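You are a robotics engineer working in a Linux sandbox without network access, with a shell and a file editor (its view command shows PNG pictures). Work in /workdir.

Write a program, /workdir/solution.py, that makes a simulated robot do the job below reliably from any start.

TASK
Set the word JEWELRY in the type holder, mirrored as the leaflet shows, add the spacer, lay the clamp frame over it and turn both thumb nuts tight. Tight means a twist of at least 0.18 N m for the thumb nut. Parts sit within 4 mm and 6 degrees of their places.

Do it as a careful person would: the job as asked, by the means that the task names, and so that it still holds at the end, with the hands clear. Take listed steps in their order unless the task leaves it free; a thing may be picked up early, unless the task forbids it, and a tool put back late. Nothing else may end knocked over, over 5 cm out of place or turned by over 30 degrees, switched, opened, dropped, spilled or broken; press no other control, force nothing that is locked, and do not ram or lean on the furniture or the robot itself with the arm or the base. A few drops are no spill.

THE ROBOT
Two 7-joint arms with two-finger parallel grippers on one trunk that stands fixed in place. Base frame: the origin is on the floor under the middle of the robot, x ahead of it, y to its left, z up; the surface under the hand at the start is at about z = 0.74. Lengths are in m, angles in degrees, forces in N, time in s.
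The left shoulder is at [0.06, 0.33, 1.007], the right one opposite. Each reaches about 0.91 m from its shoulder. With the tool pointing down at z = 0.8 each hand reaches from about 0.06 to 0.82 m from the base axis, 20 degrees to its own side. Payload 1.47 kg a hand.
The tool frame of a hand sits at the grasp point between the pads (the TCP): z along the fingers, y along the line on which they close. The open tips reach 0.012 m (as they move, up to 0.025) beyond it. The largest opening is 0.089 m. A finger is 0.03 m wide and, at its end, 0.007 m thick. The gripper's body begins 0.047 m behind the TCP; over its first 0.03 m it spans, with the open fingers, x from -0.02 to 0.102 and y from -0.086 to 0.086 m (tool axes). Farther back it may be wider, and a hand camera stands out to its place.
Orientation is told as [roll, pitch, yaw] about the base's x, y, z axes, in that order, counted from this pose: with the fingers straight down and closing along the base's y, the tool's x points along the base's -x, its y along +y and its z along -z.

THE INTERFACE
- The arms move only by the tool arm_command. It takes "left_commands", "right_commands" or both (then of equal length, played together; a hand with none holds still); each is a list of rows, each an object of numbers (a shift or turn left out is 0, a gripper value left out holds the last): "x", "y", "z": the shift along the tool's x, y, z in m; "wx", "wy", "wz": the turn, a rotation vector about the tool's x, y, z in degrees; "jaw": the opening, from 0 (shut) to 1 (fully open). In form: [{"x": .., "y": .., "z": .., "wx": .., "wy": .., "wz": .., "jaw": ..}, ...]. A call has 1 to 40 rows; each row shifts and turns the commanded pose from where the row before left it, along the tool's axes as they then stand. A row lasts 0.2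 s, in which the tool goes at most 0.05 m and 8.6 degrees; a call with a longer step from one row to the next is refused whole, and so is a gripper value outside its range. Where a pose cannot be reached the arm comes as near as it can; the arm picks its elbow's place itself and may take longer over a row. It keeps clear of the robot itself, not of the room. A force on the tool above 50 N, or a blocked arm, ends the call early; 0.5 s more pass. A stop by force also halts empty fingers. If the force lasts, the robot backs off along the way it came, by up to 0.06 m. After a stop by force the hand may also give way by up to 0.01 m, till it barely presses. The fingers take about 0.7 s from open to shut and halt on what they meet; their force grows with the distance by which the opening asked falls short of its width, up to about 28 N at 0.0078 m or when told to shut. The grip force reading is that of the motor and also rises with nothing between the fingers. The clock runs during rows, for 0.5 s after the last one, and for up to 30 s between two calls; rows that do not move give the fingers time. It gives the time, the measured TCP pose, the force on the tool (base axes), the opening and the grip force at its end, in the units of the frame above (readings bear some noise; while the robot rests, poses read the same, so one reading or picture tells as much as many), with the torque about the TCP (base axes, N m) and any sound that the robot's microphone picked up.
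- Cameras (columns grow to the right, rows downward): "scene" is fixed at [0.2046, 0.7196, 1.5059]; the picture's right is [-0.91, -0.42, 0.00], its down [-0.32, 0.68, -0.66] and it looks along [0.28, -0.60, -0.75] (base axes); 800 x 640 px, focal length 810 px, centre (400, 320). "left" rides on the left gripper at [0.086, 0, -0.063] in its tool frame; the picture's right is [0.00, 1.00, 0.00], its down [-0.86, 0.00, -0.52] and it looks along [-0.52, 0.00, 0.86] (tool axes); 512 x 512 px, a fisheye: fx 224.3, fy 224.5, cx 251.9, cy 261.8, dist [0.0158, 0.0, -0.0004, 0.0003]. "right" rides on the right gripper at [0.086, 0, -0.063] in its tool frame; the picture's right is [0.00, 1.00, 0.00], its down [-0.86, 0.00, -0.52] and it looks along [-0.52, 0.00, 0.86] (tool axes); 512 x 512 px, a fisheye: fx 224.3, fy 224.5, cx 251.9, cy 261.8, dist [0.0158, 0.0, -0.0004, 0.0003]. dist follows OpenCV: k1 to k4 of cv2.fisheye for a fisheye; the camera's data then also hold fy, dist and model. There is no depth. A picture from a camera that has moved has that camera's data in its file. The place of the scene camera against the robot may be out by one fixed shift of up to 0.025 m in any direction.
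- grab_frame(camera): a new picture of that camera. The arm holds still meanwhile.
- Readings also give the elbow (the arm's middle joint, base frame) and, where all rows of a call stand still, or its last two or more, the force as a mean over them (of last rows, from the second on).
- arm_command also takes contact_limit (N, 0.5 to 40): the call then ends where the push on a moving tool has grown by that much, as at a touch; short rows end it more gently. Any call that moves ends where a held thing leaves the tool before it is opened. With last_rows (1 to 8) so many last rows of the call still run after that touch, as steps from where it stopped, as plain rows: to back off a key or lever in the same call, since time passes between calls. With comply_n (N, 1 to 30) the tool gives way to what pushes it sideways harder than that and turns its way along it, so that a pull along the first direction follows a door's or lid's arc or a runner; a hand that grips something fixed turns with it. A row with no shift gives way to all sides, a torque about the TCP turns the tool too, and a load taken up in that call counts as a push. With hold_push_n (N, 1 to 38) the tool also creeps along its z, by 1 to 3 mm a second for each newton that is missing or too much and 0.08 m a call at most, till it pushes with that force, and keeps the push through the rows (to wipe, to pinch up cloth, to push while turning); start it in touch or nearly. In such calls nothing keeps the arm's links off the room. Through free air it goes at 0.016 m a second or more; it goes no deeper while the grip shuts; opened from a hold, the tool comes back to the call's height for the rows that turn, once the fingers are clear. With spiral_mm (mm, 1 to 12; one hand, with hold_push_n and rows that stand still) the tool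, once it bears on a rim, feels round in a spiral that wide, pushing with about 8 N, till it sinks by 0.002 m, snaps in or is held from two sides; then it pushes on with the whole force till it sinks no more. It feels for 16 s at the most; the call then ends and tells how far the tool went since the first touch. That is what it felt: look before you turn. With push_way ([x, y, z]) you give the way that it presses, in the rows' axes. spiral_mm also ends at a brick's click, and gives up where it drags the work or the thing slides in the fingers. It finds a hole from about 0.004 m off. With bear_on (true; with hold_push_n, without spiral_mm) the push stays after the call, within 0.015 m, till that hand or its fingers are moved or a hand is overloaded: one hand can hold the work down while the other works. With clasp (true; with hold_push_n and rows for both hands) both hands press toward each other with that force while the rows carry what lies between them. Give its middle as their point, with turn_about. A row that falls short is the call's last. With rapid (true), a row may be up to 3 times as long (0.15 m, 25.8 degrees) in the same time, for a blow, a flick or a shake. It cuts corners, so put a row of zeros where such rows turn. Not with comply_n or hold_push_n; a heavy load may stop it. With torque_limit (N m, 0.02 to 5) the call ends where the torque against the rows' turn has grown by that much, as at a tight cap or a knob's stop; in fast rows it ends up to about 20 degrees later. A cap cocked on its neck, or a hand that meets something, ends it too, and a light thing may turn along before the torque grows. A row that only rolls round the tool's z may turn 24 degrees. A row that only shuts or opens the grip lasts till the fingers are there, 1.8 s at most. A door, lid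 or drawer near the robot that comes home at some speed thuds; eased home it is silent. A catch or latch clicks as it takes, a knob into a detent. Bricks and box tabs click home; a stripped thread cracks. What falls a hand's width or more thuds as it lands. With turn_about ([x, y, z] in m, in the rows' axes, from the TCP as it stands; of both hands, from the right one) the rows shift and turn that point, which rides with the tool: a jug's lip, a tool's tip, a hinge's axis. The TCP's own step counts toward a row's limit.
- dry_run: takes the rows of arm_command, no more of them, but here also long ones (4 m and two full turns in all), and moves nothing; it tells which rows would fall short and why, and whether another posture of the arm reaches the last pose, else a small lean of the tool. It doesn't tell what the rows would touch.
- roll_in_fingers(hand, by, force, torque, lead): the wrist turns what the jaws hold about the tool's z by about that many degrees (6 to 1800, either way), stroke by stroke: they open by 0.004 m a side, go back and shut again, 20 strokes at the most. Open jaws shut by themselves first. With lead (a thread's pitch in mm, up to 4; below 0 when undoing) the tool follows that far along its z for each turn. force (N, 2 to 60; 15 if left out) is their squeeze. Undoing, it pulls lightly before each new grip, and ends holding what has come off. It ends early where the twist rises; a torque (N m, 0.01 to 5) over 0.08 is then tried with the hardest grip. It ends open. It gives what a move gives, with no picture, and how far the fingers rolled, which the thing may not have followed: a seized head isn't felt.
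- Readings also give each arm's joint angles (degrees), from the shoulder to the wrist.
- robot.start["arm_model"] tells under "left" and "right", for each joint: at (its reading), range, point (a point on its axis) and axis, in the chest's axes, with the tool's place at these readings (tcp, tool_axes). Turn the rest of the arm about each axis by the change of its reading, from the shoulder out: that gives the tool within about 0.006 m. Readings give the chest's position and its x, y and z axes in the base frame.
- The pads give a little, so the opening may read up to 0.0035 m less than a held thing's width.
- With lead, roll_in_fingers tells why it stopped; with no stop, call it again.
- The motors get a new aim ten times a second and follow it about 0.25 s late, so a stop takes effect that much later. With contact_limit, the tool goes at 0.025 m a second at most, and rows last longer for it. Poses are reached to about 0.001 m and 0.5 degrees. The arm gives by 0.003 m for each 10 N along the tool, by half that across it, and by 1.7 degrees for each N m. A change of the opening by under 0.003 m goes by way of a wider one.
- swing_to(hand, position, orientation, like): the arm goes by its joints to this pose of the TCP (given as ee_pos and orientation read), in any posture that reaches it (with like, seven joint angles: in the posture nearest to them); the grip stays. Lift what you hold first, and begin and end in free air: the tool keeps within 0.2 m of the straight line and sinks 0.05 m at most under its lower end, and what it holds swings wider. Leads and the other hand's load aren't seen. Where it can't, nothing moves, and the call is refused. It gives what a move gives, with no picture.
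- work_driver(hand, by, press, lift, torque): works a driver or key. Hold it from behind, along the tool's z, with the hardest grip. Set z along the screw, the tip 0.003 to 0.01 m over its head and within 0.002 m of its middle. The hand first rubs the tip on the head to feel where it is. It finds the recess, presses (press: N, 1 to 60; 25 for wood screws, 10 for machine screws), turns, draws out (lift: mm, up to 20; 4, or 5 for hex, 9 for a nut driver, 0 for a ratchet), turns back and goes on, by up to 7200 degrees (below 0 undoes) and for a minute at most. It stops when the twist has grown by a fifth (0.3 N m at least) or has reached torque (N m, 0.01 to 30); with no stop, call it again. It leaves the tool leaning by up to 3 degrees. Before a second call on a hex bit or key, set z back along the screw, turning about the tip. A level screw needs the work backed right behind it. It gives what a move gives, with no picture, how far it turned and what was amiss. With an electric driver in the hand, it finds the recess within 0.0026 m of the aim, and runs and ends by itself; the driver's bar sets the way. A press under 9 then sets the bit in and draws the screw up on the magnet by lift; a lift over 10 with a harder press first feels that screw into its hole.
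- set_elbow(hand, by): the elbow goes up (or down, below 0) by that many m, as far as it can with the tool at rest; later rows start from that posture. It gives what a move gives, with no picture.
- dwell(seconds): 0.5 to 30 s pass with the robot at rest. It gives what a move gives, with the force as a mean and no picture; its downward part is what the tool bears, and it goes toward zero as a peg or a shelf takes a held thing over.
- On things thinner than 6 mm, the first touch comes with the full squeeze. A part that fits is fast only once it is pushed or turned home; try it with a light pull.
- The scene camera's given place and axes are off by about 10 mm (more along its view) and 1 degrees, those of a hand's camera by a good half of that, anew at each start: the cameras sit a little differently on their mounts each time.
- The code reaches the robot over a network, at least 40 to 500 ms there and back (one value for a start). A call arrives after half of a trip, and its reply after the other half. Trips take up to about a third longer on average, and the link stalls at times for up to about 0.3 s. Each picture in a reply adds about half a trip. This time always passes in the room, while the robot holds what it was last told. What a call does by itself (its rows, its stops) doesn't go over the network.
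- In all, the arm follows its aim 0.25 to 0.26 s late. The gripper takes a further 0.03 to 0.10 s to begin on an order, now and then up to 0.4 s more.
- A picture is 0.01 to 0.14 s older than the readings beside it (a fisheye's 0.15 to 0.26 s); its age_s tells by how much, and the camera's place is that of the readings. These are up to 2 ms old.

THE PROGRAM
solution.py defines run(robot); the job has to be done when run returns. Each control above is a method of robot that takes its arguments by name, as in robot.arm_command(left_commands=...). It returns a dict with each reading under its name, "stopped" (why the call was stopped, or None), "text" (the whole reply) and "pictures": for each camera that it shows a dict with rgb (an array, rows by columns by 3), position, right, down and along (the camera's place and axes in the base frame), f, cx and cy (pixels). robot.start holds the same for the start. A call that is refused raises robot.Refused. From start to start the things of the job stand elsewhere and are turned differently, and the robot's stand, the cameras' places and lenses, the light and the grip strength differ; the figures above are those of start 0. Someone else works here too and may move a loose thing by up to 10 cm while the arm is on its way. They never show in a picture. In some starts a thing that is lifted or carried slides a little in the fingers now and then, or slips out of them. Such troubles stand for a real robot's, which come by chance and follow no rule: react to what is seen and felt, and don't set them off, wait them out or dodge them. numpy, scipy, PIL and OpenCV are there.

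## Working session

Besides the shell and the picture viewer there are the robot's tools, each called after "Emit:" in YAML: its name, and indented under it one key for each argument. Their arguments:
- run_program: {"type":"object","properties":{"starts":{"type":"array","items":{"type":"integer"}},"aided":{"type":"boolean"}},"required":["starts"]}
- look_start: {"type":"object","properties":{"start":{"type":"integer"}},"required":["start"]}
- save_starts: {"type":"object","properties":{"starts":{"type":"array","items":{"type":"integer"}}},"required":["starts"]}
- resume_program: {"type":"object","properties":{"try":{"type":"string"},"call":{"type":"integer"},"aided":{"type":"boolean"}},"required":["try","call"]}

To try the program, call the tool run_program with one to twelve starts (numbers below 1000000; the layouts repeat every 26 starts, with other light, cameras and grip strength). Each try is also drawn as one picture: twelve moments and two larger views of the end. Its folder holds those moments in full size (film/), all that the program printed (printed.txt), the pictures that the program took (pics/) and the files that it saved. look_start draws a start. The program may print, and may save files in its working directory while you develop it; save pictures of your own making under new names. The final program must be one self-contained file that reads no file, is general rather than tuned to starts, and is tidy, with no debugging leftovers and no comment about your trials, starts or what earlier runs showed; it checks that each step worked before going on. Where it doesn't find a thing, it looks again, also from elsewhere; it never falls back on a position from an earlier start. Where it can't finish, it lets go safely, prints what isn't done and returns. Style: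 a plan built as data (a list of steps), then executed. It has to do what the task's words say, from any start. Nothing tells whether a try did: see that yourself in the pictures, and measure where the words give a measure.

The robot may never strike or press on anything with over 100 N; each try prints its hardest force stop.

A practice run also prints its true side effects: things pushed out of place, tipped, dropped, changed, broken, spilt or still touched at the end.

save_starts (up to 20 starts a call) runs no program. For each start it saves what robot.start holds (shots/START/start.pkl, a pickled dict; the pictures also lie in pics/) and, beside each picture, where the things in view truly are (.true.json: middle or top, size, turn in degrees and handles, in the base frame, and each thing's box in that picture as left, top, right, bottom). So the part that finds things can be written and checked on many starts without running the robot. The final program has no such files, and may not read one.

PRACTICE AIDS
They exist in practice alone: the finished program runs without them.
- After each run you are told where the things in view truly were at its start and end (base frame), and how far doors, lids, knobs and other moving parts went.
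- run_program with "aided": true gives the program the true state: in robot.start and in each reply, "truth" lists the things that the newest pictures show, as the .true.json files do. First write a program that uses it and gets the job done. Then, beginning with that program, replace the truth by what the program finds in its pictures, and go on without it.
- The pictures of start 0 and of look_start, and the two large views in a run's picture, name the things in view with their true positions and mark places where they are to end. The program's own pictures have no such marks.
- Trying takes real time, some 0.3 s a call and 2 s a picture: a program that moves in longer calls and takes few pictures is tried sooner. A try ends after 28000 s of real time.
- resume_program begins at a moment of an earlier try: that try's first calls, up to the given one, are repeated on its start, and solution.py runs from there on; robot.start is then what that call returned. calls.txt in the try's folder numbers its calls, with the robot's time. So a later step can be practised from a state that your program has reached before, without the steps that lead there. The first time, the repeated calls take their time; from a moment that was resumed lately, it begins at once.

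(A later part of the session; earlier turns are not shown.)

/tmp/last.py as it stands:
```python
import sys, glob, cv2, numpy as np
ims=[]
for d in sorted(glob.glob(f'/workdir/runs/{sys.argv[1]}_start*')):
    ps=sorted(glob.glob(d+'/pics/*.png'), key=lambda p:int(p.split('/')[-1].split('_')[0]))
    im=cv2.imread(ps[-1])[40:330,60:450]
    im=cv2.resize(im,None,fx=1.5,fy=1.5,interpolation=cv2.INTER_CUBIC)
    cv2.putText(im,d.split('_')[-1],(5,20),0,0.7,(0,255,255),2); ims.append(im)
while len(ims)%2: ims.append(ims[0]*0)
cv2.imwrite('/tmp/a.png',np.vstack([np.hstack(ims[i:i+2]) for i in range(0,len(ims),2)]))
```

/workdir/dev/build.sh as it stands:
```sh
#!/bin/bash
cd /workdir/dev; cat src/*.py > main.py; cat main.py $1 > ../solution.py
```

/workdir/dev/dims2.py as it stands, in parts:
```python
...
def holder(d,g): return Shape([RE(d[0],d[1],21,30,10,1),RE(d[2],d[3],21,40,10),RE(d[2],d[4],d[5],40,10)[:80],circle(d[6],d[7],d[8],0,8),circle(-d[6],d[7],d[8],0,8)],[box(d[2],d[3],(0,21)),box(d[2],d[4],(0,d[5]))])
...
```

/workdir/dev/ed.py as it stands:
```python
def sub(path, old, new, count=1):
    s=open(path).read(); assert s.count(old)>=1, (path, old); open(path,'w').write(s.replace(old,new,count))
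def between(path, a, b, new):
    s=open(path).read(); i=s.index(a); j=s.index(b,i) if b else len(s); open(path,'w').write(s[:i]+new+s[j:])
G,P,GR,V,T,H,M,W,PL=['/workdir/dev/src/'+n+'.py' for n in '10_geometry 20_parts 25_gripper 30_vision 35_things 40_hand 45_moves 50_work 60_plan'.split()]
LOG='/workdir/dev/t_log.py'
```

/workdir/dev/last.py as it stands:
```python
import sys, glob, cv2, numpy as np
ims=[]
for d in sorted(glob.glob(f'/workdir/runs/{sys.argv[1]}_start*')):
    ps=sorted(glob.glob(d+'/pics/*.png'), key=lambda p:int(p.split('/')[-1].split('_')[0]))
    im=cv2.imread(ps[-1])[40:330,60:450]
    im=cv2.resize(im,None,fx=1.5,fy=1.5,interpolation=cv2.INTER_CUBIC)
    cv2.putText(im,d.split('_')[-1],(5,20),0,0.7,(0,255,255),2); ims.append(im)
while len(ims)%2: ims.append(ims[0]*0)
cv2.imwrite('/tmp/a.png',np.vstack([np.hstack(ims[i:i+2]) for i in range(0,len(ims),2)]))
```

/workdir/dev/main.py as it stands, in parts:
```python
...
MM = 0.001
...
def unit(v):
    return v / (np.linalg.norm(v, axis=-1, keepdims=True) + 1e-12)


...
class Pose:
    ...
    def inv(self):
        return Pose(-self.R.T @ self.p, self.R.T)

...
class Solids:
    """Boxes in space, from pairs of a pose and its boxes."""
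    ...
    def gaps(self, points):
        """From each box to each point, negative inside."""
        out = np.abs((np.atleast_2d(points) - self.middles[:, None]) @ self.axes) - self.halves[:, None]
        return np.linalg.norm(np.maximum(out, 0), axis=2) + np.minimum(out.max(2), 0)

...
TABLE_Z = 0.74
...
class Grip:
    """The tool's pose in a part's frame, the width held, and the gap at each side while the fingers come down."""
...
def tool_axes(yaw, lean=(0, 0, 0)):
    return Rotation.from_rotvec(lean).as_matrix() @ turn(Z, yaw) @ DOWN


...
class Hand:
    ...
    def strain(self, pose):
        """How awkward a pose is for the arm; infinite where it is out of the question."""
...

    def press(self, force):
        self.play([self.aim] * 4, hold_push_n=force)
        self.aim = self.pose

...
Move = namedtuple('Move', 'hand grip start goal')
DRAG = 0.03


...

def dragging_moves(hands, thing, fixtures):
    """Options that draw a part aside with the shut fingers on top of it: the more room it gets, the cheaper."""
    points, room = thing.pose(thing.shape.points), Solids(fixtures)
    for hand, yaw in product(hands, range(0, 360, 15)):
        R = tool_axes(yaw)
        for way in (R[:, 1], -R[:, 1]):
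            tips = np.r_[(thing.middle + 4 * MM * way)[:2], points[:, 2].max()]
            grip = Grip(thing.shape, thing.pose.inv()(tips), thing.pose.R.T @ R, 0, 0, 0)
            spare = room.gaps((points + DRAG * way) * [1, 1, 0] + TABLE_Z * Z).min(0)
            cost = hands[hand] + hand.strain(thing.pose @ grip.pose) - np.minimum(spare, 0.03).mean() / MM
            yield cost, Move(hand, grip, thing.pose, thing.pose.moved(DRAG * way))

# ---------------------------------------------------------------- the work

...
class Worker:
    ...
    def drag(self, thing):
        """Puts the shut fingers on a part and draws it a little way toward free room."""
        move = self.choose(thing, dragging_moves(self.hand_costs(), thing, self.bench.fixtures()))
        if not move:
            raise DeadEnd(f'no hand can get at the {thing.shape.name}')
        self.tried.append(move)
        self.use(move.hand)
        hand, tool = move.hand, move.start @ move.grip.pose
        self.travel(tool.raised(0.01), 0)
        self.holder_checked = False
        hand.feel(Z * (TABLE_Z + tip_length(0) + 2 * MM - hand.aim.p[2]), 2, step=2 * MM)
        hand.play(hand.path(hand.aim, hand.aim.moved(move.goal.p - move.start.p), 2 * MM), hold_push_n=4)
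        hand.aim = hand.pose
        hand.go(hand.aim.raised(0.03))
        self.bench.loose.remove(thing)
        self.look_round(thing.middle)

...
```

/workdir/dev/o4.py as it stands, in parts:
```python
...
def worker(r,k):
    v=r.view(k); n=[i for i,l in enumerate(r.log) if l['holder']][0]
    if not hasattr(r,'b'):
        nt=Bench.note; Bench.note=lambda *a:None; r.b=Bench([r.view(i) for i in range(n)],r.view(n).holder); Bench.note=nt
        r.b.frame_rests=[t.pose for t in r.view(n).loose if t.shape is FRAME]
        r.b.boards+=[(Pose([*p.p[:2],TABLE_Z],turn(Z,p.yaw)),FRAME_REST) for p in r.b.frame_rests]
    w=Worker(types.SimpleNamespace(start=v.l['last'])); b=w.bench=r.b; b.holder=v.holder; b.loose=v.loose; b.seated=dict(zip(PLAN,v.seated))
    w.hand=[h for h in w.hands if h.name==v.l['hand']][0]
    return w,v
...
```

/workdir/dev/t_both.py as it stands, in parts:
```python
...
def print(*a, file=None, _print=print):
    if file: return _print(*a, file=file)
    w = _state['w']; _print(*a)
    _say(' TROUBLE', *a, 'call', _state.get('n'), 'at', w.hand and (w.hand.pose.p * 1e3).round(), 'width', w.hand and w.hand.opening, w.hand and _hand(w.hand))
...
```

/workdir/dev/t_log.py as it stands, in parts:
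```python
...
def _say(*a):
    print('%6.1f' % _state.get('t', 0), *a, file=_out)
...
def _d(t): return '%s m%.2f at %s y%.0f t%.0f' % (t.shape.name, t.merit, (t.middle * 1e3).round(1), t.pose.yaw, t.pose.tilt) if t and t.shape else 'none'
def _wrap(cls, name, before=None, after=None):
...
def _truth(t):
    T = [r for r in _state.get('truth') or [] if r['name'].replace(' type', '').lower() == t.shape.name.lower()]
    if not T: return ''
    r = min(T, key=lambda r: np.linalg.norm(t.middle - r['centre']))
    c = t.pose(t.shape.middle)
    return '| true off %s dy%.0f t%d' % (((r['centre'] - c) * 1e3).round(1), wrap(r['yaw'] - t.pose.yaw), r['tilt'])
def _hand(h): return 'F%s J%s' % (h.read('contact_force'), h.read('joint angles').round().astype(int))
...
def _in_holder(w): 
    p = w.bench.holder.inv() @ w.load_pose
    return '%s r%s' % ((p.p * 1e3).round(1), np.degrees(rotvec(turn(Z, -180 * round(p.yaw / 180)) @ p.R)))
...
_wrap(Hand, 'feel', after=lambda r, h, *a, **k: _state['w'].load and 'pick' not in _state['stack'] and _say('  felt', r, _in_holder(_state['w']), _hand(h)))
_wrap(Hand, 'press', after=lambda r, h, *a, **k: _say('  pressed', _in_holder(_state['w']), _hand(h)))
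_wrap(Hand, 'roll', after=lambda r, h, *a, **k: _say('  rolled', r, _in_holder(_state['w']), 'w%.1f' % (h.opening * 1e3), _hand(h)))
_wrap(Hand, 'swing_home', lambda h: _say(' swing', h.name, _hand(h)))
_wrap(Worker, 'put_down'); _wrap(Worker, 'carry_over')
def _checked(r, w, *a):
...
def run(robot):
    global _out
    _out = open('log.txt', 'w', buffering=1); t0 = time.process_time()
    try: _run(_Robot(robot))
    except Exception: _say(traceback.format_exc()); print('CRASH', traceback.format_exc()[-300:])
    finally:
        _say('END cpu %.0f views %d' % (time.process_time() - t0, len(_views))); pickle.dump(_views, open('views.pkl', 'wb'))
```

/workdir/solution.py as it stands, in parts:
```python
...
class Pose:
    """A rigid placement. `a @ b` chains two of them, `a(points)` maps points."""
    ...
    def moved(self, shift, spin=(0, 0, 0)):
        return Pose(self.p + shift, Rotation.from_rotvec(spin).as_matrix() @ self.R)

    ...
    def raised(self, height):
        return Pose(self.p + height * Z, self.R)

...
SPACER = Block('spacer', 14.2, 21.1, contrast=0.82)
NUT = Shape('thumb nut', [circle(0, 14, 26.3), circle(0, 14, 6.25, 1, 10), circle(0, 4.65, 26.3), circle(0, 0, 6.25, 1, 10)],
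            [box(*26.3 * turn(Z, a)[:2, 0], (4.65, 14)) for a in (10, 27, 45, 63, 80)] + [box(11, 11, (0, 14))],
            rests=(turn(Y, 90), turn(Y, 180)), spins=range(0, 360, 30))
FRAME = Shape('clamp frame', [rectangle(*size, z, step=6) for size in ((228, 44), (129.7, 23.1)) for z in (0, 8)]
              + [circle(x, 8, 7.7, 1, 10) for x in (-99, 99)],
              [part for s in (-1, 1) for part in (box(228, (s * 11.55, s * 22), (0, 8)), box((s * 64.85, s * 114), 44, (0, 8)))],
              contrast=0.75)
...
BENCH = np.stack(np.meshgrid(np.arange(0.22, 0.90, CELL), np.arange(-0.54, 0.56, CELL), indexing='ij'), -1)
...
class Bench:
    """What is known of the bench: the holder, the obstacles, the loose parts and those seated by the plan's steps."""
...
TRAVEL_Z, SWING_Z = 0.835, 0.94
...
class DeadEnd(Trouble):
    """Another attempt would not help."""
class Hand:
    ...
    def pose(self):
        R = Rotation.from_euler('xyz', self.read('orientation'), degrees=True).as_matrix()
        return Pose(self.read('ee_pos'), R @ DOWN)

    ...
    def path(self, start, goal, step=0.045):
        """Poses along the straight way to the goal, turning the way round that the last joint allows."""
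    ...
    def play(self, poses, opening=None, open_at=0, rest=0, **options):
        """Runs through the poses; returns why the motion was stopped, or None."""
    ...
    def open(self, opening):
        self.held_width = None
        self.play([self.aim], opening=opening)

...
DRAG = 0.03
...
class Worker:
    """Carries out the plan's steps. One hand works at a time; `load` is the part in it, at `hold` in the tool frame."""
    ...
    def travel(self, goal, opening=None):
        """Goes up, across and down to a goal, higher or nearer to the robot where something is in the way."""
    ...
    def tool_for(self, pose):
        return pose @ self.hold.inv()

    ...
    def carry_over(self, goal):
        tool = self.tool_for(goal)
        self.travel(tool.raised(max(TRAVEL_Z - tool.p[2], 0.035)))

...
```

```bash
cd /workdir/dev; export OMP_NUM_THREADS=1; cat > t_drop2.py <<'E'

SPARE_ATTEMPTS = 90
_seat = Worker.seat; _done = {}; _DROPS = {SPACER: 2, FRAME: 3, NUT: 2}
def _dropping(w, step, goal):
    if 'rng' not in _state:
        import os; _state['rng'] = np.random.default_rng(int.from_bytes(os.urandom(4), 'big'))
    rng = _state['rng']
    if _done.get(step, 0) < _DROPS.get(step.shape, 0):
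        _done[step] = _done.get(step, 0) + 1; _done[(step, len(w.bench.seated))] = 0
        if rng.random() < 0.5:
            off = w.bench.holder.R @ [rng.normal(0, 0.012), rng.normal(0, 0.007), 0]
            w.carry_over(goal.moved(off, Z * rng.normal(0, 0.12)))
        else:
            h = w.hand; up = h.aim.raised(TRAVEL_Z - h.aim.p[2]); end = w.tool_for(goal); way = h.path(up, end.raised(TRAVEL_Z - end.p[2]), 0.01)
            w.travel(way[int(rng.uniform(0.3, 0.99) * len(way))])
        _say(' FORCED DROP', step.shape.name, _in_holder(w))
        h = w.hand; width = h.held_width; h.open(width + 0.008); h.held_width = width; h.play([h.aim], opening=0)
    _seat(w, step, goal)
Worker.seat = _dropping
_perf = Worker.perform
def _limited(w, step):
    key = (step, len(w.bench.seated) if w.bench else 0); _done[key] = _done.get(key, 0) + 1
    if _done[key] > 10: raise DeadEnd('stress limit')
    _perf(w, step)
Worker.perform = _limited
E
python3 - <<'E'
from ed import *
sub(LOG,"_wrap(Worker, 'put_down')","_wrap(Worker, 'drag', lambda w, t: _say(' DRAG', _d(t)), lambda r, w, t: _say('  dragged', [_d(x) for x in w.bench.loose if x.shape is t.shape])); _wrap(Bench, 'comb', lambda b, *a: _state.update(nl=len(b.loose)), lambda r, b, *a: _say(' COMB', [(_d(t), _truth(t)) for t in b.loose[_state['nl']:]]))\n_wrap(Hand, 'play', after=lambda r, h, *a, **k: _state['stack'][-1:] in (['drag'],) and _say('  drag move', r, (h.pose.p * 1e3).round(1), _hand(h)))\n_wrap(Worker, 'put_down')")
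sub(LOG,"pickle.dump(_views, open('views.pkl', 'wb'))","_views and _views[0].update(state=_state.get('base')); pickle.dump(_views, open('views.pkl', 'wb'))")
sub('o4.py',"    if not hasattr(r,'b'):\n","""    s=r.log[0].get('state')
    if s and not hasattr(r,'b'):
        b=r.b=Bench.__new__(Bench); solid=lambda x:(Pose(*x[0]),[np.array(b) for b in x[1]])
        b.boards,b.others,b.frame_rests=[*map(solid,s['boards'])],[*map(solid,s['others'])],[Pose(*p) for p in s['rests']]
        b.busy=np.unpackbits(np.frombuffer(s['busy'],np.uint8))[:BENCH[...,0].size].reshape(BENCH.shape[:2])
    if not hasattr(r,'b'):
""")
E
python3 mk_resume.py 019_start24:179 019_start22:108 019_start16:77 013_start6:95 013_start17:54 019_start23:118; cat t_log.py t_state.py t_drop2.py > t_res.py; ./build.sh t_res.py; wc -c ../solution.py
```

```text
019_start24 179 1568.1 lay the clamp frame over the type ['look_at'] -> 839 1568.5 s grab_frame
019_start22 108 810.4 lay the clamp frame over the type ['look_at'] -> 523 810.5 s grab_frame
019_start16 77 526.1 set the letter Y at place 7 ['perform', 'check_holder'] -> 355 526.2 s grab_frame
013_start6 95 702.1 set the letter Y at place 7 ['perform', 'check_holder'] -> 446 702.2 s grab_frame
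013_start17 54 400.5 set the letter Y at place 7 ['perform', 'check_holder'] -> 262 400.6 s grab_frame
019_start23 118 1191.3 lay the clamp frame over the type ['look_at'] -> 582 1191.8 s grab_frame
122945 ../solution.py
```

Emit:
resume_program:
  try: "019_start24"
  call: 838
  aided: true

```text
start 24: the program ran to its end; ended at 2893 s after 634 calls; force stops 0; side effects: none; picture: runs/020_start24/film.png
truly, at the start (base frame, m): letter j type middle [0.621, -0.153, 0.752], turned 93.0 degrees; letter e type middle [0.642, 0.021, 0.752], turned 64.0 degrees; letter w type middle [0.607, -0.077, 0.753], turned -136.0 degrees; letter e type middle [0.697, 0.185, 0.753], turned 8.0 degrees; letter l type middle [0.469, -0.028, 0.752], turned -177.0 degrees; letter r type middle [0.394, 0.114, 0.752], turned -73.0 degrees; letter y type middle [0.703, 0.043, 0.752], turned 65.0 degrees; spacer middle [0.405, -0.053, 0.75], turned 59.0 degrees; clamp frame middle [0.518, -0.341, 0.756], turned 1.0 degrees; thumb nut middle [0.557, -0.221, 0.747], turned 159.0 degrees; thumb nut middle [0.614, -0.234, 0.747], turned 55.0 degrees; letter f type middle [0.504, 0.13, 0.76], turned -88.0 degrees; type holder middle [0.534, -0.05, 0.759], turned -90.0 degrees; frame rest middle [0.518, -0.341, 0.746], turned -89.0 degrees; type board middle [0.564, 0.18, 0.744], turned -90.0 degrees; letter p type middle [0.624, 0.18, 0.76], turned -89.0 degrees
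truly, at the end (base frame, m): letter j type middle [0.534, -0.108, 0.766], turned -90.0 degrees; letter e type middle [0.534, -0.095, 0.766], turned -90.0 degrees; letter w type middle [0.534, -0.076, 0.766], turned -90.0 degrees; letter e type middle [0.534, -0.057, 0.766], turned -90.0 degrees; letter l type middle [0.534, -0.043, 0.766], turned -90.0 degrees; letter r type middle [0.534, -0.028, 0.766], turned -90.0 degrees; letter y type middle [0.534, -0.01, 0.766], turned -90.0 degrees; spacer middle [0.534, 0.006, 0.764], turned -90.0 degrees; clamp frame middle [0.534, -0.05, 0.766], turned -90.0 degrees; thumb nut middle [0.534, -0.149, 0.777], turned -94.0 degrees; thumb nut middle [0.715, -0.618, 0.754], turned 97.0 degrees; ring box middle [0.514, -0.48, 0.757], turned -104.0 degrees; ring pad middle [0.504, -0.565, 0.749], turned -95.0 degrees; frame rest middle [0.518, -0.341, 0.746], turned -89.0 degrees; earring box middle [0.631, -0.475, 0.765], turned 97.0 degrees; ring box middle [0.509, -0.65, 0.757], turned -84.0 degrees
Trying again: the part has slipped out of the fingers.
Trying again: the part has slipped out of the fingers.
Trying again: the part has slipped out of the fingers.
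Trying again: the part has slipped out of the fingers.
Trying again: the part has slipped out of the fingers.
Trying again: the part has slipped out of the fingers.
Giving up: no thumb nut is to be found.
Not done: tighten the left thumb nut.
```

```bash
cd /workdir/dev; grep -vE "settled|felt|picked|roll|STEP| hold " ../runs/020_start24/log.txt | sed 's/ J\[.*//' | cut -c1-200
```

```text
   0.0 RESUMED 1568.1 1568.1
   0.0  WIDE LOOK
1581.1    noted clamp frame m1.07 at [555.6 -41.5 772.7] y90 t45 | true off [ 0.4  0.5 -0.7] dy-0 t45
1593.3  inspect clamp frame -> clamp frame m1.07 at [556.  -41.7 772.6] y90 t45 | true off [ 0.   0.7 -0.6] dy-0 t45 view 5
1593.3  RESTAGE clamp frame m1.07 at [556.  -41.7 772.6] y90 t45 1
1593.3  DRAG clamp frame m1.07 at [556.  -41.7 772.6] y90 t45
1599.2   drag move None [559.4 -41.6 825.8] F[-0.9 -0.3 -0.3]
1607.0   drag move None [591.2 -40.9 773. ] F[ 0.2  0.  -0.2]
1609.1   drag move None [591.2 -40.8 803.5] F[0.6 0.6 0.1]
1609.1  WIDE LOOK
1623.8    noted clamp frame m0.97 at [555.7 -41.5 772.7] y90 t44 | true off [ 0.3  0.5 -0.7] dy-0 t44
1623.8   dragged ['clamp frame m0.97 at [555.7 -41.5 772.7] y90 t44']
1634.3  checked 8 holder [533.6 -50.2] -89.9 [([0.534, -0.05], -90.0)] | true off [ 1.5 -1.2 -0.5] dy-0 t0 view 10
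1642.7  inspect clamp frame -> clamp frame m1.14 at [555.5 -41.  773. ] y90 t44 | true off [ 0.5 -0.  -1. ] dy-0 t44 view 12
1642.7  RESTAGE clamp frame m1.14 at [555.5 -41.  773. ] y90 t44 1
1642.7  DRAG clamp frame m1.14 at [555.5 -41.  773. ] y90 t44
1648.5   drag move None [ 420.  -459.7  981.8] F[-0.7 -0.8  0. ]
1653.0   drag move None [559.3 -39.3 825. ] F[0.2 0.7 1.1]
1660.9   drag move None [590.3 -40.6 774.2] F[ 0.   0.1 -0.5]
1663.0   drag move None [591.1 -40.7 804.3] F[0.1 1.1 0.2]
1663.0  WIDE LOOK
1678.4   dragged []
1688.3  checked 8 holder [533.6 -50.2] -89.9 [([0.534, -0.05], -90.0)] | true off [ 1.5 -1.2 -0.5] dy-0 t0 view 17
1688.3  WIDE LOOK
1708.0    noted clamp frame m1.06 at [555.6 -41.3 772.2] y90 t44 | true off [ 0.4  0.3 -0.2] dy-0 t44
1719.4  inspect clamp frame -> clamp frame m1.15 at [555.3 -40.7 773. ] y90 t44 | true off [ 0.7 -0.3 -1. ] dy0 t44 view 23
1719.4  RESTAGE clamp frame m1.15 at [555.3 -40.7 773. ] y90 t44 1
1719.4  DRAG clamp frame m1.15 at [555.3 -40.7 773. ] y90 t44
1729.7   drag move None [558.1 -39.2 826. ] F[ 0.2 -1.1  0.2]
1737.3   drag move None [587.9 -39.2 776.7] F[0.4 0.7 0.1]
1739.4   drag move None [587.8 -38.9 806.8] F[ 0.5  0.1 -0.3]
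1739.4  WIDE LOOK
1758.8    noted clamp frame m1.10 at [579.  -41.6 755. ] y90 t31 | true off [0.  0.6 0. ] dy-0 t31
1758.8   dragged ['clamp frame m1.10 at [579.  -41.6 755. ] y90 t31']
1769.1  checked 8 holder [533.6 -50.2] -89.9 [([0.534, -0.05], -90.0)] | true off [ 1.5 -1.2 -0.5] dy-0 t0 view 28
1777.6  inspect clamp frame -> clamp frame m1.16 at [579.1 -41.3 754.9] y90 t31 | true off [-0.1  0.3  0.1] dy-0 t31 view 30
1777.6  RESTAGE clamp frame m1.16 at [579.1 -41.3 754.9] y90 t31 1
1777.6  DRAG clamp frame m1.16 at [579.1 -41.3 754.9] y90 t31
1783.9   drag move None [584.5 -38.1 804.7] F[-1.2  0.3 -0.2]
1792.0   drag move None [614.7 -39.2 772.2] F[-1.1  0.2  3.8]
1794.1   drag move None [614.4 -39.2 800.9] F[ 0.5 -0.4 -1.2]
1794.1  WIDE LOOK
1808.9    noted clamp frame m1.12 at [595.2 -40.1 744.4] y-91 t0 | true off [-0.2  0.1 -0.4] dy180 t0
1808.9   dragged ['clamp frame m1.12 at [595.2 -40.1 744.4] y-91 t0']
1818.7  checked 8 holder [533.6 -50.2] -89.9 [([0.534, -0.05], -90.0)] | true off [ 1.5 -1.2 -0.5] dy-0 t0 view 35
1827.1  inspect clamp frame -> clamp frame m1.12 at [595.1 -39.9 744.5] y-90 t0 | true off [-0.1 -0.1 -0.5] dy179 t0 view 37
1827.1  RESTAGE clamp frame m1.12 at [595.1 -39.9 744.5] y-90 t0 1
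1827.1  DRAG clamp frame m1.12 at [595.1 -39.9 744.5] y-90 t0
1834.9   drag move None [599.5 -41.9 783. ] F[ 0.3 -0.2 -0.4]
1841.3   drag move None [628.6 -47.9 772.2] F[-2.   1.7  4.2]
1843.4   drag move None [628.4 -49.1 799.9] F[-0.2 -0.1 -0.3]
1843.4  WIDE LOOK
1858.5    noted clamp frame m1.21 at [622.9 -45.5 744.2] y88 t0 | true off [ 0.1  0.5 -0.2] dy-1 t0
1858.5   dragged ['clamp frame m1.21 at [622.9 -45.5 744.2] y88 t0']
1868.8  checked 8 holder [533.6 -50.2] -89.9 [([0.534, -0.05], -90.0)] | true off [ 1.5 -1.2 -0.5] dy-0 t0 view 42
1877.3  inspect clamp frame -> clamp frame m1.25 at [622.8 -45.3 744.4] y88 t0 | true off [ 0.2  0.3 -0.4] dy-1 t0 view 44
1877.3  pick right w44.0 gap5.0 grip [ 0.   0.  24.9] wind -60 -> -59 pitch 0 -> 0
1895.9  FORCED DROP clamp frame [ 0.6  2.6 69.1] r[ 0.3  0.3 10.5]
1898.7  TROUBLE Trying again: the part has slipped out of the fingers. call 122 at [536. -50. 833.] width 0.0002 F[-0.5  0.2  0.5]
1900.2  WIDE LOOK
1914.8    noted clamp frame m1.09 at [535.7 -50.7 783.4] y101 t0 | true off [ 0.3  0.7 -0.4] dy-0 t0
1924.9  WIDE LOOK
1944.7  checked 8 holder [533.6 -50.2] -89.9 [([0.534, -0.05], -90.0)] | true off [ 1.5 -1.2 -0.5] dy-0 t0 view 55
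1951.0  inspect clamp frame -> clamp frame m1.12 at [535.6 -50.7 783.5] y101 t0 | true off [ 0.4  0.7 -0.5] dy-0 t0 view 57
1951.0  pick left w44.0 gap5.0 grip [ 0.   0.  21.4] wind -40 -> -51 pitch 0 -> 0
1972.2  FORCED DROP clamp frame [ 0.5  0.1 73.3] r[-0.  -0.2 -0.1]
1975.0  TROUBLE Trying again: the part has slipped out of the fingers. call 157 at [534. -50. 834.] width 0.0001 F[ 0.4 -0.2  0. ]
1976.5  WIDE LOOK
1996.0    noted clamp frame m0.91 at [533.3 -50.1 766.1] y-90 t0 | true off [-0.3  0.1 -0.1] dy180 t0
2006.4  checked 8 holder [533.6 -50.2] -89.9 [([0.534, -0.05], -90.0)] | true off [-0.5 -0.2 -0.5] dy-1 t0 view 63
2014.9  inspect clamp frame -> clamp frame m0.92 at [533.2 -50.1 766.5] y-90 t0 | true off [-0.2  0.1 -0.5] dy180 t0 view 65
2014.9  pick right w44.0 gap5.0 grip [ 0.   0.  24.9] wind -59 -> 120 pitch 0 -> 0
2036.0  FORCED DROP clamp frame [ 3.4  5.9 69.9] r[ 0.  -0.3  3.1]
2039.2  TROUBLE Trying again: the part has slipped out of the fingers. call 182 at [540. -53. 835.] width 0.0003 F[-0.9  0.8 -0.7]
2040.8  WIDE LOOK
2059.9    noted clamp frame m1.11 at [578.9 -54.4 754.9] y90 t31 | true off [0.1 0.4 0.1] dy180 t31
2070.4  checked 8 holder [533.6 -50.2] -89.9 [([0.534, -0.05], -90.0)] | true off [-0.5 -0.2 -0.5] dy-0 t0 view 71
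2078.9  inspect clamp frame -> clamp frame m1.18 at [578.7 -54.  755.2] y90 t31 | true off [ 0.3 -0.  -0.2] dy180 t31 view 73
2078.9  RESTAGE clamp frame m1.18 at [578.7 -54.  755.2] y90 t31 1
2078.9  DRAG clamp frame m1.18 at [578.7 -54.  755.2] y90 t31
2085.3   drag move None [582.6 -54.  804.1] F[ 0.8 -1.1 -0.1]
2093.1   drag move None [613.9 -53.5 772.3] F[-1.6 -0.4  3.3]
2095.2   drag move None [613.8 -52.9 800.2] F[0.6 0.1 0.1]
2095.2  WIDE LOOK
2109.9    noted clamp frame m1.11 at [597.9 -53.1 744.3] y-89 t0 | true off [ 0.1  0.1 -0.3] dy-1 t0
2109.9   dragged ['clamp frame m1.11 at [597.9 -53.1 744.3] y-89 t0']
2120.4  checked 8 holder [533.6 -50.2] -89.9 [([0.534, -0.05], -90.0)] | true off [-0.5 -0.2 -0.5] dy-0 t0 view 78
2128.9  inspect clamp frame -> clamp frame m1.12 at [598.  -53.  744.4] y-89 t0 | true off [ 0.  -0.  -0.4] dy-1 t0 view 80
2128.9  RESTAGE clamp frame m1.12 at [598.  -53.  744.4] y-89 t0 1
2128.9  DRAG clamp frame m1.12 at [598.  -53.  744.4] y-89 t0
2137.0   drag move None [601.3 -54.3 783. ] F[ 0.4 -0.8 -0.4]
2143.5   drag move None [628.7 -68.9 772.2] F[-2.   0.7  4. ]
2145.6   drag move None [627.4 -69.8 800. ] F[ 0.1 -0.1  0. ]
2145.6  WIDE LOOK
2161.2    noted clamp frame m1.21 at [623.4 -65.9 744.2] y89 t0 | true off [ 0.6 -0.1 -0.2] dy179 t0
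2161.2   dragged ['clamp frame m1.21 at [623.4 -65.9 744.2] y89 t0']
2171.4  checked 8 holder [533.6 -50.2] -89.9 [([0.534, -0.05], -90.0)] | true off [-0.5 -0.2 -0.5] dy-0 t0 view 85
2179.8  inspect clamp frame -> clamp frame m1.21 at [623.4 -65.7 744.3] y89 t0 | true off [ 0.6 -0.3 -0.3] dy179 t0 view 87
2179.8  pick right w44.0 gap5.0 grip [ 0.   0.  24.9] wind -63 -> -59 pitch 0 -> 0
2213.5  checked 9 holder [533.6 -50.2] -89.9 [([0.534, -0.05], -90.0)] | true off [0.4 0.2 0.4] dy-0 t0 view 90
2221.7  inspect thumb nut -> thumb nut m0.93 at [ 556.4 -221.8  747. ] y-0 t0 | true off [ 0.6  0.8 -0. ] dy159 t0 view 92
2221.7  pick right w26.5 gap5.0 grip [ 0.   0.  28.9] wind 72 -> -69 pitch 0 -> 0
2246.8  FORCED DROP thumb nut [101.8   7.8  66. ] r[-0.1  0.1 52.6]
2249.4  TROUBLE Trying again: the part has slipped out of the fingers. call 263 at [ 541. -152.  835.] width 0.0 F[ 1.7 -0.3 -0.7]
2250.9  WIDE LOOK
2265.4    noted thumb nut m0.93 at [ 604.6 -184.   747. ] y0 t0 | true off [ 0.4  0.  -0. ] dy-68 t0
2271.2  checked 9 holder [533.6 -50.2] -89.9 [([0.534, -0.05], -90.0)] | true off [0.4 0.2 0.4] dy-0 t0 view 98
2279.4  inspect thumb nut -> thumb nut m0.96 at [ 604.7 -184.   747. ] y0 t0 | true off [ 0.3 -0.  -0. ] dy-68 t0 view 100
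2279.4  pick right w26.5 gap5.0 grip [ 0.   0.  28.9] wind 45 -> -99 pitch 0 -> 0
2301.8  FORCED DROP thumb nut [105.2  10.6  65.8] r[ 0.1 -0.  36.2]
2304.7  TROUBLE Trying again: the part has slipped out of the fingers. call 287 at [ 544. -156.  835.] width 0.0003 F[ 0.3 -0.2  0.5]
2306.2  WIDE LOOK
2320.6    noted thumb nut m0.79 at [ 545.3 -155.1  778.8] y18 t12 | true off [-0.3  0.1  0.2] dy31 t13
2347.3  checked 9 holder [533.6 -50.2] -89.9 [([0.534, -0.05], -90.0)] | true off [0.4 0.2 0.4] dy-0 t0 view 106
2355.4  inspect thumb nut -> thumb nut m0.80 at [ 544.9 -155.   778.8] y19 t12 | true off [ 0.1 -0.   0.2] dy30 t13 view 108
2355.4  pick right w26.5 gap5.0 grip [ 0.   0.  28.9] wind 61 -> 50 pitch -11 -> 0
2582.7  checked 10 holder [533.6 -50.2] -89.9 [([0.534, -0.05], -90.0)] | true off [0.2 0.2 0. ] dy-4 t0 view 111
2590.6  inspect thumb nut -> thumb nut m0.94 at [ 614.  -234.1  747. ] y-0 t0 | true off [ 0.   0.1 -0. ] dy55 t0 view 113
2590.6  pick right w26.5 gap5.0 grip [ 0.   0.  28.9] wind 69 -> 68 pitch 0 -> 0
2613.5  FORCED DROP thumb nut [-5.  26.5 67.2] r[  0.    0.  -70.3]
2616.3  TROUBLE Trying again: the part has slipped out of the fingers. call 343 at [560. -45. 836.] width 0.0 F[-0.5  0.1 -0.6]
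2617.9  WIDE LOOK
2635.8  WIDE LOOK
2649.6  COMB []
2649.6  survey [0. 0. 0.]
2735.7  checked 10 holder [533.6 -50.2] -89.9 [([0.534, -0.05], -90.0)] | true off [0.2 0.2 0. ] dy-4 t0 view 135
2735.7  WIDE LOOK
2755.4  COMB []
2755.4  survey [0. 0. 0.]
2835.3  survey [ 0.  -0.1 -0. ]
2863.8  swing left F[-0.3  0.1  0.2]
2886.9  TROUBLE Giving up: no thumb nut is to be found. call 447 at [ 438. -201.  880.] width 0.0889 F[0.3 0.1 0.4]
2893.1  TROUBLE Not done: tighten the left thumb nut. call 448 at None width None None
2893.1 END cpu 370 views 164
```

```bash
cd /workdir/runs/020_start24; ls film | tail -4; python3 -c "
import cv2,glob
f=sorted(glob.glob('film/*.png'))
print(len(f)); im=cv2.imread(f[-1]); print(im.shape); cv2.imwrite('/tmp/a.png',im)"
```

```text
08_1403s.png
09_1920s.png
10_2370s.png
11_2893s.png
12
(400, 640, 3)
```

View /workdir/runs/020_start24/film.png

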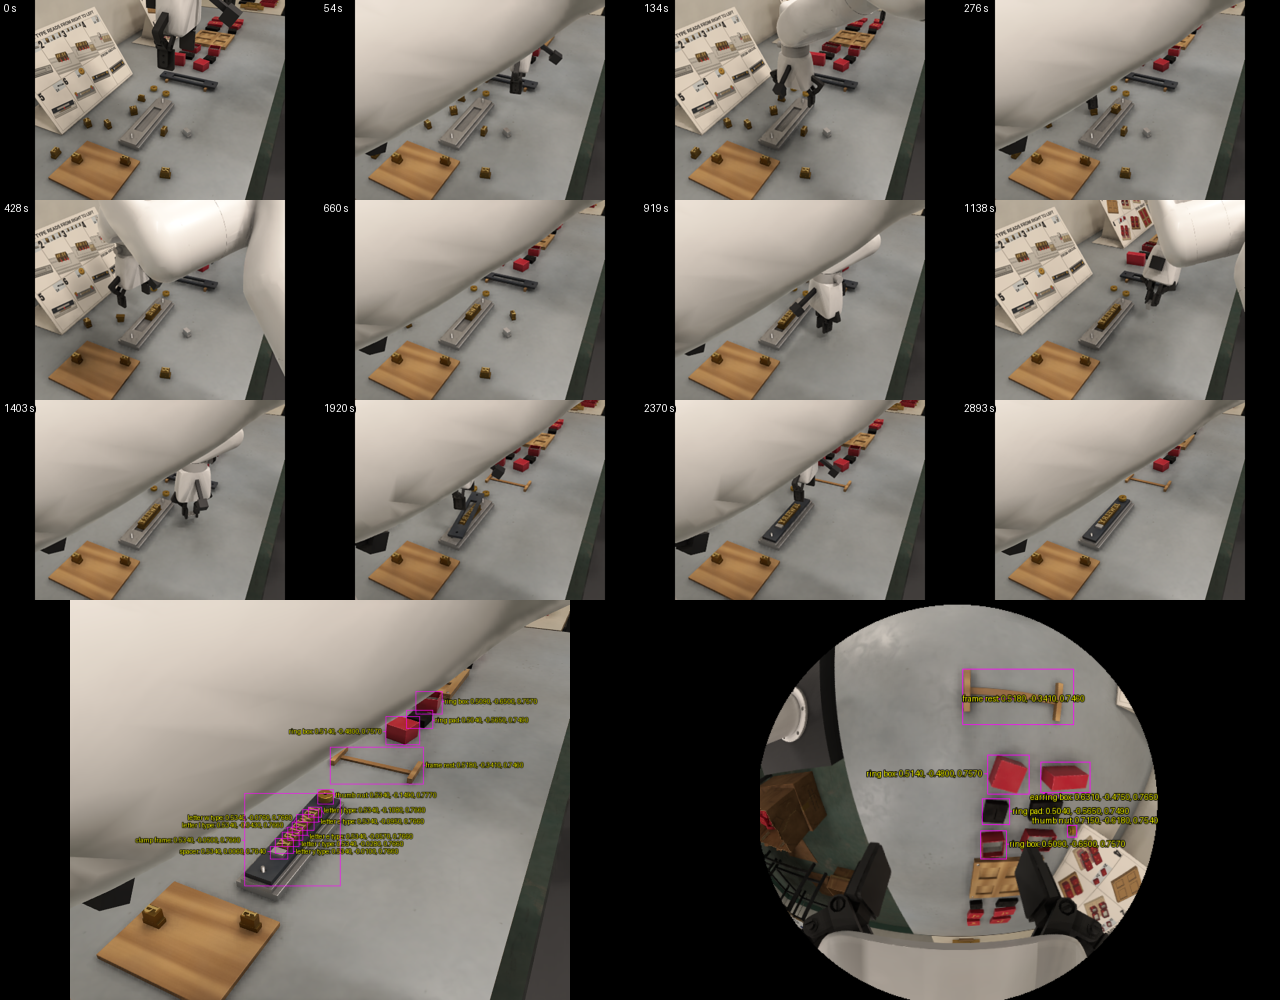

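```bash
cd /workdir/dev; export OMP_NUM_THREADS=1; cat > /tmp/e.py <<'E'
import sys; sys.path.insert(0,'/workdir/dev')
from ed import *
sub(M,"DRAG = 0.03\n","")
between(M,'def dragging_moves',None,'''def dragging_moves(hands, thing, fixtures):
    """Options that draw a part aside with the shut fingers on top of it: the more room it gets, the cheaper."""
    points, room = thing.pose(thing.shape.points), Solids(fixtures)
    for hand, yaw, side in product(hands, range(0, 360, 15), (-1, 1)):
        R = tool_axes(yaw)
        shift = side * R[:, 1] * thing.shape.size[1]
        tips = np.r_[(thing.middle + 4 * MM * unit(shift))[:2], points[:, 2].max()]
        grip = Grip(thing.shape, thing.pose.inv()(tips), thing.pose.R.T @ R, 0, 0, 0)
        spare = room.gaps((points + shift) * [1, 1, 0] + TABLE_Z * Z).min(0)
        cost = hands[hand] + hand.strain(thing.pose @ grip.pose) - np.minimum(spare, 0.04).mean() / MM
        yield cost, Move(hand, grip, thing.pose, thing.pose.moved(shift))

''')
sub(H,'''    def press(self, force):
        self.play([self.aim] * 4, hold_push_n=force)
''','''    def press(self, force, shift=np.zeros(3)):
        """Pushes along the tool, and keeps the push while going slowly by the shift."""
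        self.play([self.aim] * 3 + self.path(self.aim, self.aim.moved(shift), 1.25 * MM), hold_push_n=force)
''')
sub(W,'''        hand.play(hand.path(hand.aim, hand.aim.moved(move.goal.p - move.start.p), 2 * MM), hold_push_n=4)
        hand.aim = hand.pose
''','''        hand.press(6, move.goal.p - move.start.p)
''')
sub(LOG,"_state['stack'][-1:] in (['drag'],) and","'drag' in _state['stack'] and _state['stack'][-1] in ('feel', 'press') and")
sub(LOG,"_wrap(Hand, 'press', after=lambda r, h, *a, **k: _say(","_wrap(Hand, 'press', after=lambda r, h, *a, **k: _state['w'].load and _say(")
E
python3 /tmp/e.py; cat t_log.py t_state.py t_drop2.py > t_res.py; ./build.sh t_res.py; cat > rs.sh <<'E'
#!/bin/bash
grep -vE "settled|felt|picked|roll|STEP| hold |RESTAGE|checked|WIDE LOOK|slipped out" /workdir/runs/$1/log.txt | sed 's/ J\[.*//' | cut -c1-${2:-150}
E
chmod +x rs.sh
```

```text
(no output)
```

Emit:
resume_program:
  try: "013_start17"
  call: 261
  aided: true

```text
start 17: the program ran to its end; ended at 1437 s after 484 calls; force stops 0; side effects: none; picture: runs/021_start17/film.png
truly, at the start (base frame, m): letter j type middle [0.774, 0.376, 0.752], turned -54.0 degrees; letter e type middle [0.703, 0.409, 0.752], turned 17.0 degrees; letter w type middle [0.619, 0.138, 0.753], turned 46.0 degrees; letter e type middle [0.491, 0.331, 0.76], turned -7.0 degrees; letter l type middle [0.413, 0.079, 0.752], turned -140.0 degrees; letter r type middle [0.408, 0.321, 0.752], turned 76.0 degrees; letter y type middle [0.603, 0.23, 0.757], turned 149.0 degrees; spacer middle [0.674, 0.131, 0.75], turned -91.0 degrees; clamp frame middle [0.552, -0.164, 0.756], turned -5.0 degrees; thumb nut middle [0.608, 0.025, 0.747], turned -121.0 degrees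; thumb nut middle [0.632, -0.034, 0.747], turned -81.0 degrees; letter f type middle [0.508, 0.264, 0.76], turned -86.0 degrees; type holder middle [0.534, 0.1, 0.759], turned -90.0 degrees; frame rest middle [0.552, -0.164, 0.746], turned -95.0 degrees; type board middle [0.566, 0.317, 0.744], turned -88.0 degrees; letter p type middle [0.626, 0.319, 0.76], turned -87.0 degrees
truly, at the end (base frame, m): letter j type middle [0.534, 0.042, 0.766], turned -90.0 degrees; letter e type middle [0.534, 0.093, 0.766], turned -90.0 degrees; letter w type middle [0.534, 0.074, 0.766], turned -90.0 degrees; letter e type middle [0.534, 0.055, 0.766], turned -90.0 degrees; letter l type middle [0.534, 0.108, 0.766], turned -90.0 degrees; letter r type middle [0.534, 0.123, 0.766], turned -90.0 degrees; letter y type middle [0.534, 0.14, 0.766], turned -90.0 degrees; spacer middle [0.534, 0.156, 0.764], turned 90.0 degrees; clamp frame middle [0.534, 0.1, 0.766], turned -90.0 degrees; thumb nut middle [0.534, 0.199, 0.777], turned -92.0 degrees; ring box middle [0.509, -0.5, 0.757], turned -84.0 degrees; ring pad middle [0.504, -0.415, 0.749], turned -95.0 degrees; ring box middle [0.514, -0.33, 0.757], turned -104.0 degrees; letter f type middle [0.508, 0.264, 0.76], turned -86.0 degrees; earring box middle [0.624, -0.495, 0.754], turned -95.0 degrees; earring pad middle [0.619, -0.41, 0.748], turned -86.0 degrees
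Trying again: the part has slipped out of the fingers.
Trying again: the part has slipped out of the fingers.
Trying again: the part has slipped out of the fingers.
Trying again: the part has slipped out of the fingers.
Trying again: the part has slipped out of the fingers.
Trying again: the part has slipped out of the fingers.
Trying again: the part has slipped out of the fingers.
Trying again: the part has slipped out of the fingers.
Trying again: the part has slipped out of the fingers.
```

```bash
cd /workdir/dev; ./rs.sh 021_start17
```

```text
   0.0 RESUMED 400.5 400.5
 410.9  inspect spacer -> spacer m0.80 at [674.1 130.6 750.5] y90 t0 | true off [-0.1  0.4 -0.5] dy179 t0 view 1
 410.9  pick left w20.9 gap5.0 grip [ 9.9  0.  35.1] wind -73 -> -70 pitch 0 -> 0
 412.9  swing left F[ 0.4 -0.3  0. ]
 429.1  FORCED DROP spacer [-42.   73.2  61. ] r[ 0.1 -0.1  0.2]
 442.7    noted spacer m0.86 at [604.8 141.2 750.5] y77 t0 | true off [ 0.2 -0.2 -0.5] dy180 t0
 453.0  inspect spacer -> spacer m0.85 at [605.  141.1 750.6] y76 t0 | true off [-0.  -0.1 -0.6] dy-179 t0 view 9
 453.0  pick left w20.9 gap5.0 grip [-9.9  0.  35.1] wind -83 -> 109 pitch 0 -> 0
 468.8  FORCED DROP spacer [-50.1  19.4  58.5] r[  0.1  -0.1 -77. ]
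 494.4    noted spacer m0.78 at [553.4 150.9 771.5] y14 t0 | true off [0.6 0.1 0.5] dy-1 t0
 494.4  COMB []
 534.0  inspect spacer -> spacer m0.92 at [553.4 150.9 772.1] y12 t0 | true off [ 0.6  0.1 -0.1] dy1 t0 view 21
 534.0  pick left w20.9 gap5.0 grip [ 9.9  0.  35.1] wind -148 -> -70 pitch 0 -> 0
 569.2  inspect clamp frame -> clamp frame m0.95 at [ 552.3 -163.5  755.7] y-5 t0 | true off [-0.3 -0.5  0.3] dy-0 t0 view 26
 569.2  pick right w44.0 gap5.0 grip [ 0.   0.  21.4] wind 23 -> -47 pitch 0 -> 0
 588.9  FORCED DROP clamp frame [12.9 -5.  73.9] r[ -0.1  -0.2 -15.3]
 603.1    noted clamp frame m1.04 at [528.8  86.6 782.9] y75 t0 | true off [0.2 0.4 0.1] dy0 t0
 616.1  swing right F[0.1 1.2 0.6]
 634.9  inspect clamp frame -> clamp frame m1.14 at [528.9  86.5 783.1] y75 t0 | true off [ 0.1  0.5 -0.1] dy0 t0 view 39
 634.9  pick left w44.0 gap5.0 grip [ 0.   0.  21.4] wind -77 -> -64 pitch 0 -> 0
 646.8  FORCED DROP clamp frame [-8.4 -3.3 72.7] r[ -0.2   0.  -10.3]
 660.5    noted clamp frame m1.11 at [530.9 107.9 783.1] y80 t0 | true off [ 0.1  0.1 -0.1] dy-0 t0
 675.2  inspect clamp frame -> clamp frame m1.13 at [531.2 108.1 783.1] y80 t0 | true off [-0.2 -0.1 -0.1] dy-0 t0 view 47
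 675.2  pick left w44.0 gap5.0 grip [ 0.   0.  21.4] wind -74 -> 115 pitch 0 -> 0
 691.9  FORCED DROP clamp frame [-0.1  0.5 72.7] r[0.1 0.4 0. ]
 710.5    noted clamp frame m0.88 at [534.2 100.1 765.8] y-90 t0 | true off [-0.2 -0.1  0.2] dy0 t0
 725.2  inspect clamp frame -> clamp frame m0.83 at [534.2  99.9 765.9] y-90 t0 | true off [-0.2  0.1  0.1] dy0 t0 view 55
 725.2  pick left w44.0 gap5.0 grip [ 0.   0.  24.9] wind -64 -> -64 pitch 0 -> 0
 757.3  inspect thumb nut -> thumb nut m0.93 at [631.5 -33.9 747. ] y0 t0 | true off [ 0.5 -0.1  0. ] dy-81 t0 view 60
 757.3  pick left w26.5 gap5.0 grip [ 0.   0.  28.9] wind -117 -> -115 pitch 0 -> 0
 771.5  FORCED DROP thumb nut [88.4  4.2 65.5] r[-0.2  0.3 89.4]
 784.2    noted thumb nut m0.78 at [538.6  11.9 778.9] y73 t14 | true off [-0.6  0.1  0.1] dy-151 t14
 816.8  inspect thumb nut -> thumb nut m0.79 at [538.5  12.  778.9] y72 t14 | true off [-0.5 -0.   0.1] dy-150 t14 view 68
 816.8  pick left w26.5 gap5.0 grip [ 0.   0.  28.9] wind -44 -> -85 pitch 13 -> 0
 844.3  FORCED DROP thumb nut [96.1 -1.5 66. ] r[ -0.1   0.1 -60.2]
 857.8    noted thumb nut m0.56 at [526.5  18.3 783.7] y-99 t90 | true off [-0.5 -0.3  0.3] dy-58 t90
 915.6  inspect thumb nut -> thumb nut m0.56 at [526.7  18.4 783.7] y-100 t90 | true off [-0.7 -0.4  0.3] dy-57 t90 view 80
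 915.6  pick left w25.9 gap5.0 grip [-19.4   0.   24.6] wind -34 -> 0 pitch 60 -> -14
 952.5  inspect thumb nut -> thumb nut m0.94 at [607.4  24.9 747. ] y-0 t0 | true off [ 0.6  0.1 -0. ] dy-121 t0 view 83
 952.5  pick left w26.5 gap5.0 grip [ 0.   0.  28.9] wind -120 -> 34 pitch 0 -> 0
 954.8  swing left F[-0.5  0.1  0. ]
1146.5  inspect thumb nut -> thumb nut m0.88 at [422.8 137.7 747. ] y-0 t0 | true off [ 0.2  0.3 -0. ] dy-87 t0 view 88
1146.5  pick left w26.5 gap5.0 grip [ 0.   0.  28.9] wind -122 -> 15 pitch 0 -> 0
1161.5  FORCED DROP thumb nut [-101.3    8.9   66.3] r[-0.1 -0.1 57.8]
1177.4    noted thumb nut m0.90 at [616.2 219.4 747. ] y0 t0 | true off [0.8 0.6 0. ] dy123 t0
1188.0  inspect thumb nut -> thumb nut m0.88 at [616.7 219.5 747. ] y0 t0 | true off [0.3 0.5 0. ] dy123 t0 view 96
1188.0  pick left w26.5 gap5.0 grip [ 0.   0.  28.9] wind -78 -> 75 pitch 0 -> 0
1205.4  FORCED DROP thumb nut [-107.   -13.6   65.6] r[-0.  -0.1 69.9]
1223.3    noted thumb nut m0.77 at [520.1 206.1 777.9] y-85 t2 | true off [-0.1 -0.1  0.1] dy11 t0
1256.8  inspect thumb nut -> thumb nut m0.80 at [520.  206.2 777.9] y-85 t2 | true off [-0.  -0.2  0.1] dy11 t0 view 104
1256.8  pick left w26.5 gap5.0 grip [ 0.   0.  28.9] wind -10 -> -14 pitch 2 -> 0
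1437.2 END cpu 187 views 108
```

```bash
cd /workdir/dev; ls ../runs | tail -3; grep -E "rolled|checked 1[01]" ../runs/021_start17/log.txt | sed 's/ J\[.*//' | cut -c1-170; python3 last.py 021
```

```text
019_start24
020_start24
021_start17
1043.2     roll_in_fingers None ['fingers rolled: 1120.0', 'strokes: 7']
1043.2   rolled 0.0 [98.6  0.4 34.2] r[-0.1 -0.7 19.6] w40.9 F[-0.1 -0.3 -0.9]
1112.8     roll_in_fingers None ['fingers rolled: 1080.0', 'strokes: 7']
1112.8   rolled 0.0 [98.1 -0.4 32.9] r[-0.8  0.  19.1] w40.2 F[ 0.7 -0.2  0.2]
1135.9     roll_in_fingers the twist at the wrist rose to the torque asked for ['fingers rolled: 86.0', 'strokes: 3', 'stopped: the twist at the wrist rose to the torque 
1135.9   rolled 0.26 [99.2 -0.3 32.4] r[  0.7   0.6 -28.3] w40.2 F[0.5 0.3 0.8]
1140.1  checked 10 holder [533.8  99.9] -89.9 [([0.534, 0.1], -90.0)] | true off [0.1 0.1 0. ] dy-40 t0 view 86
1182.0  checked 10 holder [533.8  99.9] -89.9 [([0.534, 0.1], -90.0)] | true off [0.1 0.1 0. ] dy-40 t0 view 94
1250.7  checked 10 holder [533.8  99.9] -89.9 [([0.534, 0.1], -90.0)] | true off [0.1 0.1 0. ] dy-40 t0 view 102
1337.8     roll_in_fingers None ['fingers rolled: 1080.0', 'strokes: 7']
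1337.8   rolled 0.0 [-98.6   1.5  32.5] r[-0.9  0.1 -0.7] w40.4 F[ 0.1 -0.1  0. ]
1397.5     roll_in_fingers None ['fingers rolled: 900.0', 'strokes: 6']
1397.5   rolled 0.0 [-99.4   0.1  30.4] r[-0.5  0.5 -1.1] w40.4 F[ 0.7  0.1 -0.9]
1429.5     roll_in_fingers the twist at the wrist rose to the torque asked for ['fingers rolled: 183.0', 'strokes: 4', 'stopped: the twist at the wrist rose to the torque
1429.5   rolled 0.26 [-99.4  -0.   30. ] r[  0.3  -0.5 -17.6] w38.8 F[ 0.2  0.8 -0.4]
1434.2  checked 11 holder [533.8  99.9] -89.9 [([0.534, 0.1], -90.0)] | true off [ 0.3  0.1 -0. ] dy-2 t0 view 107
```

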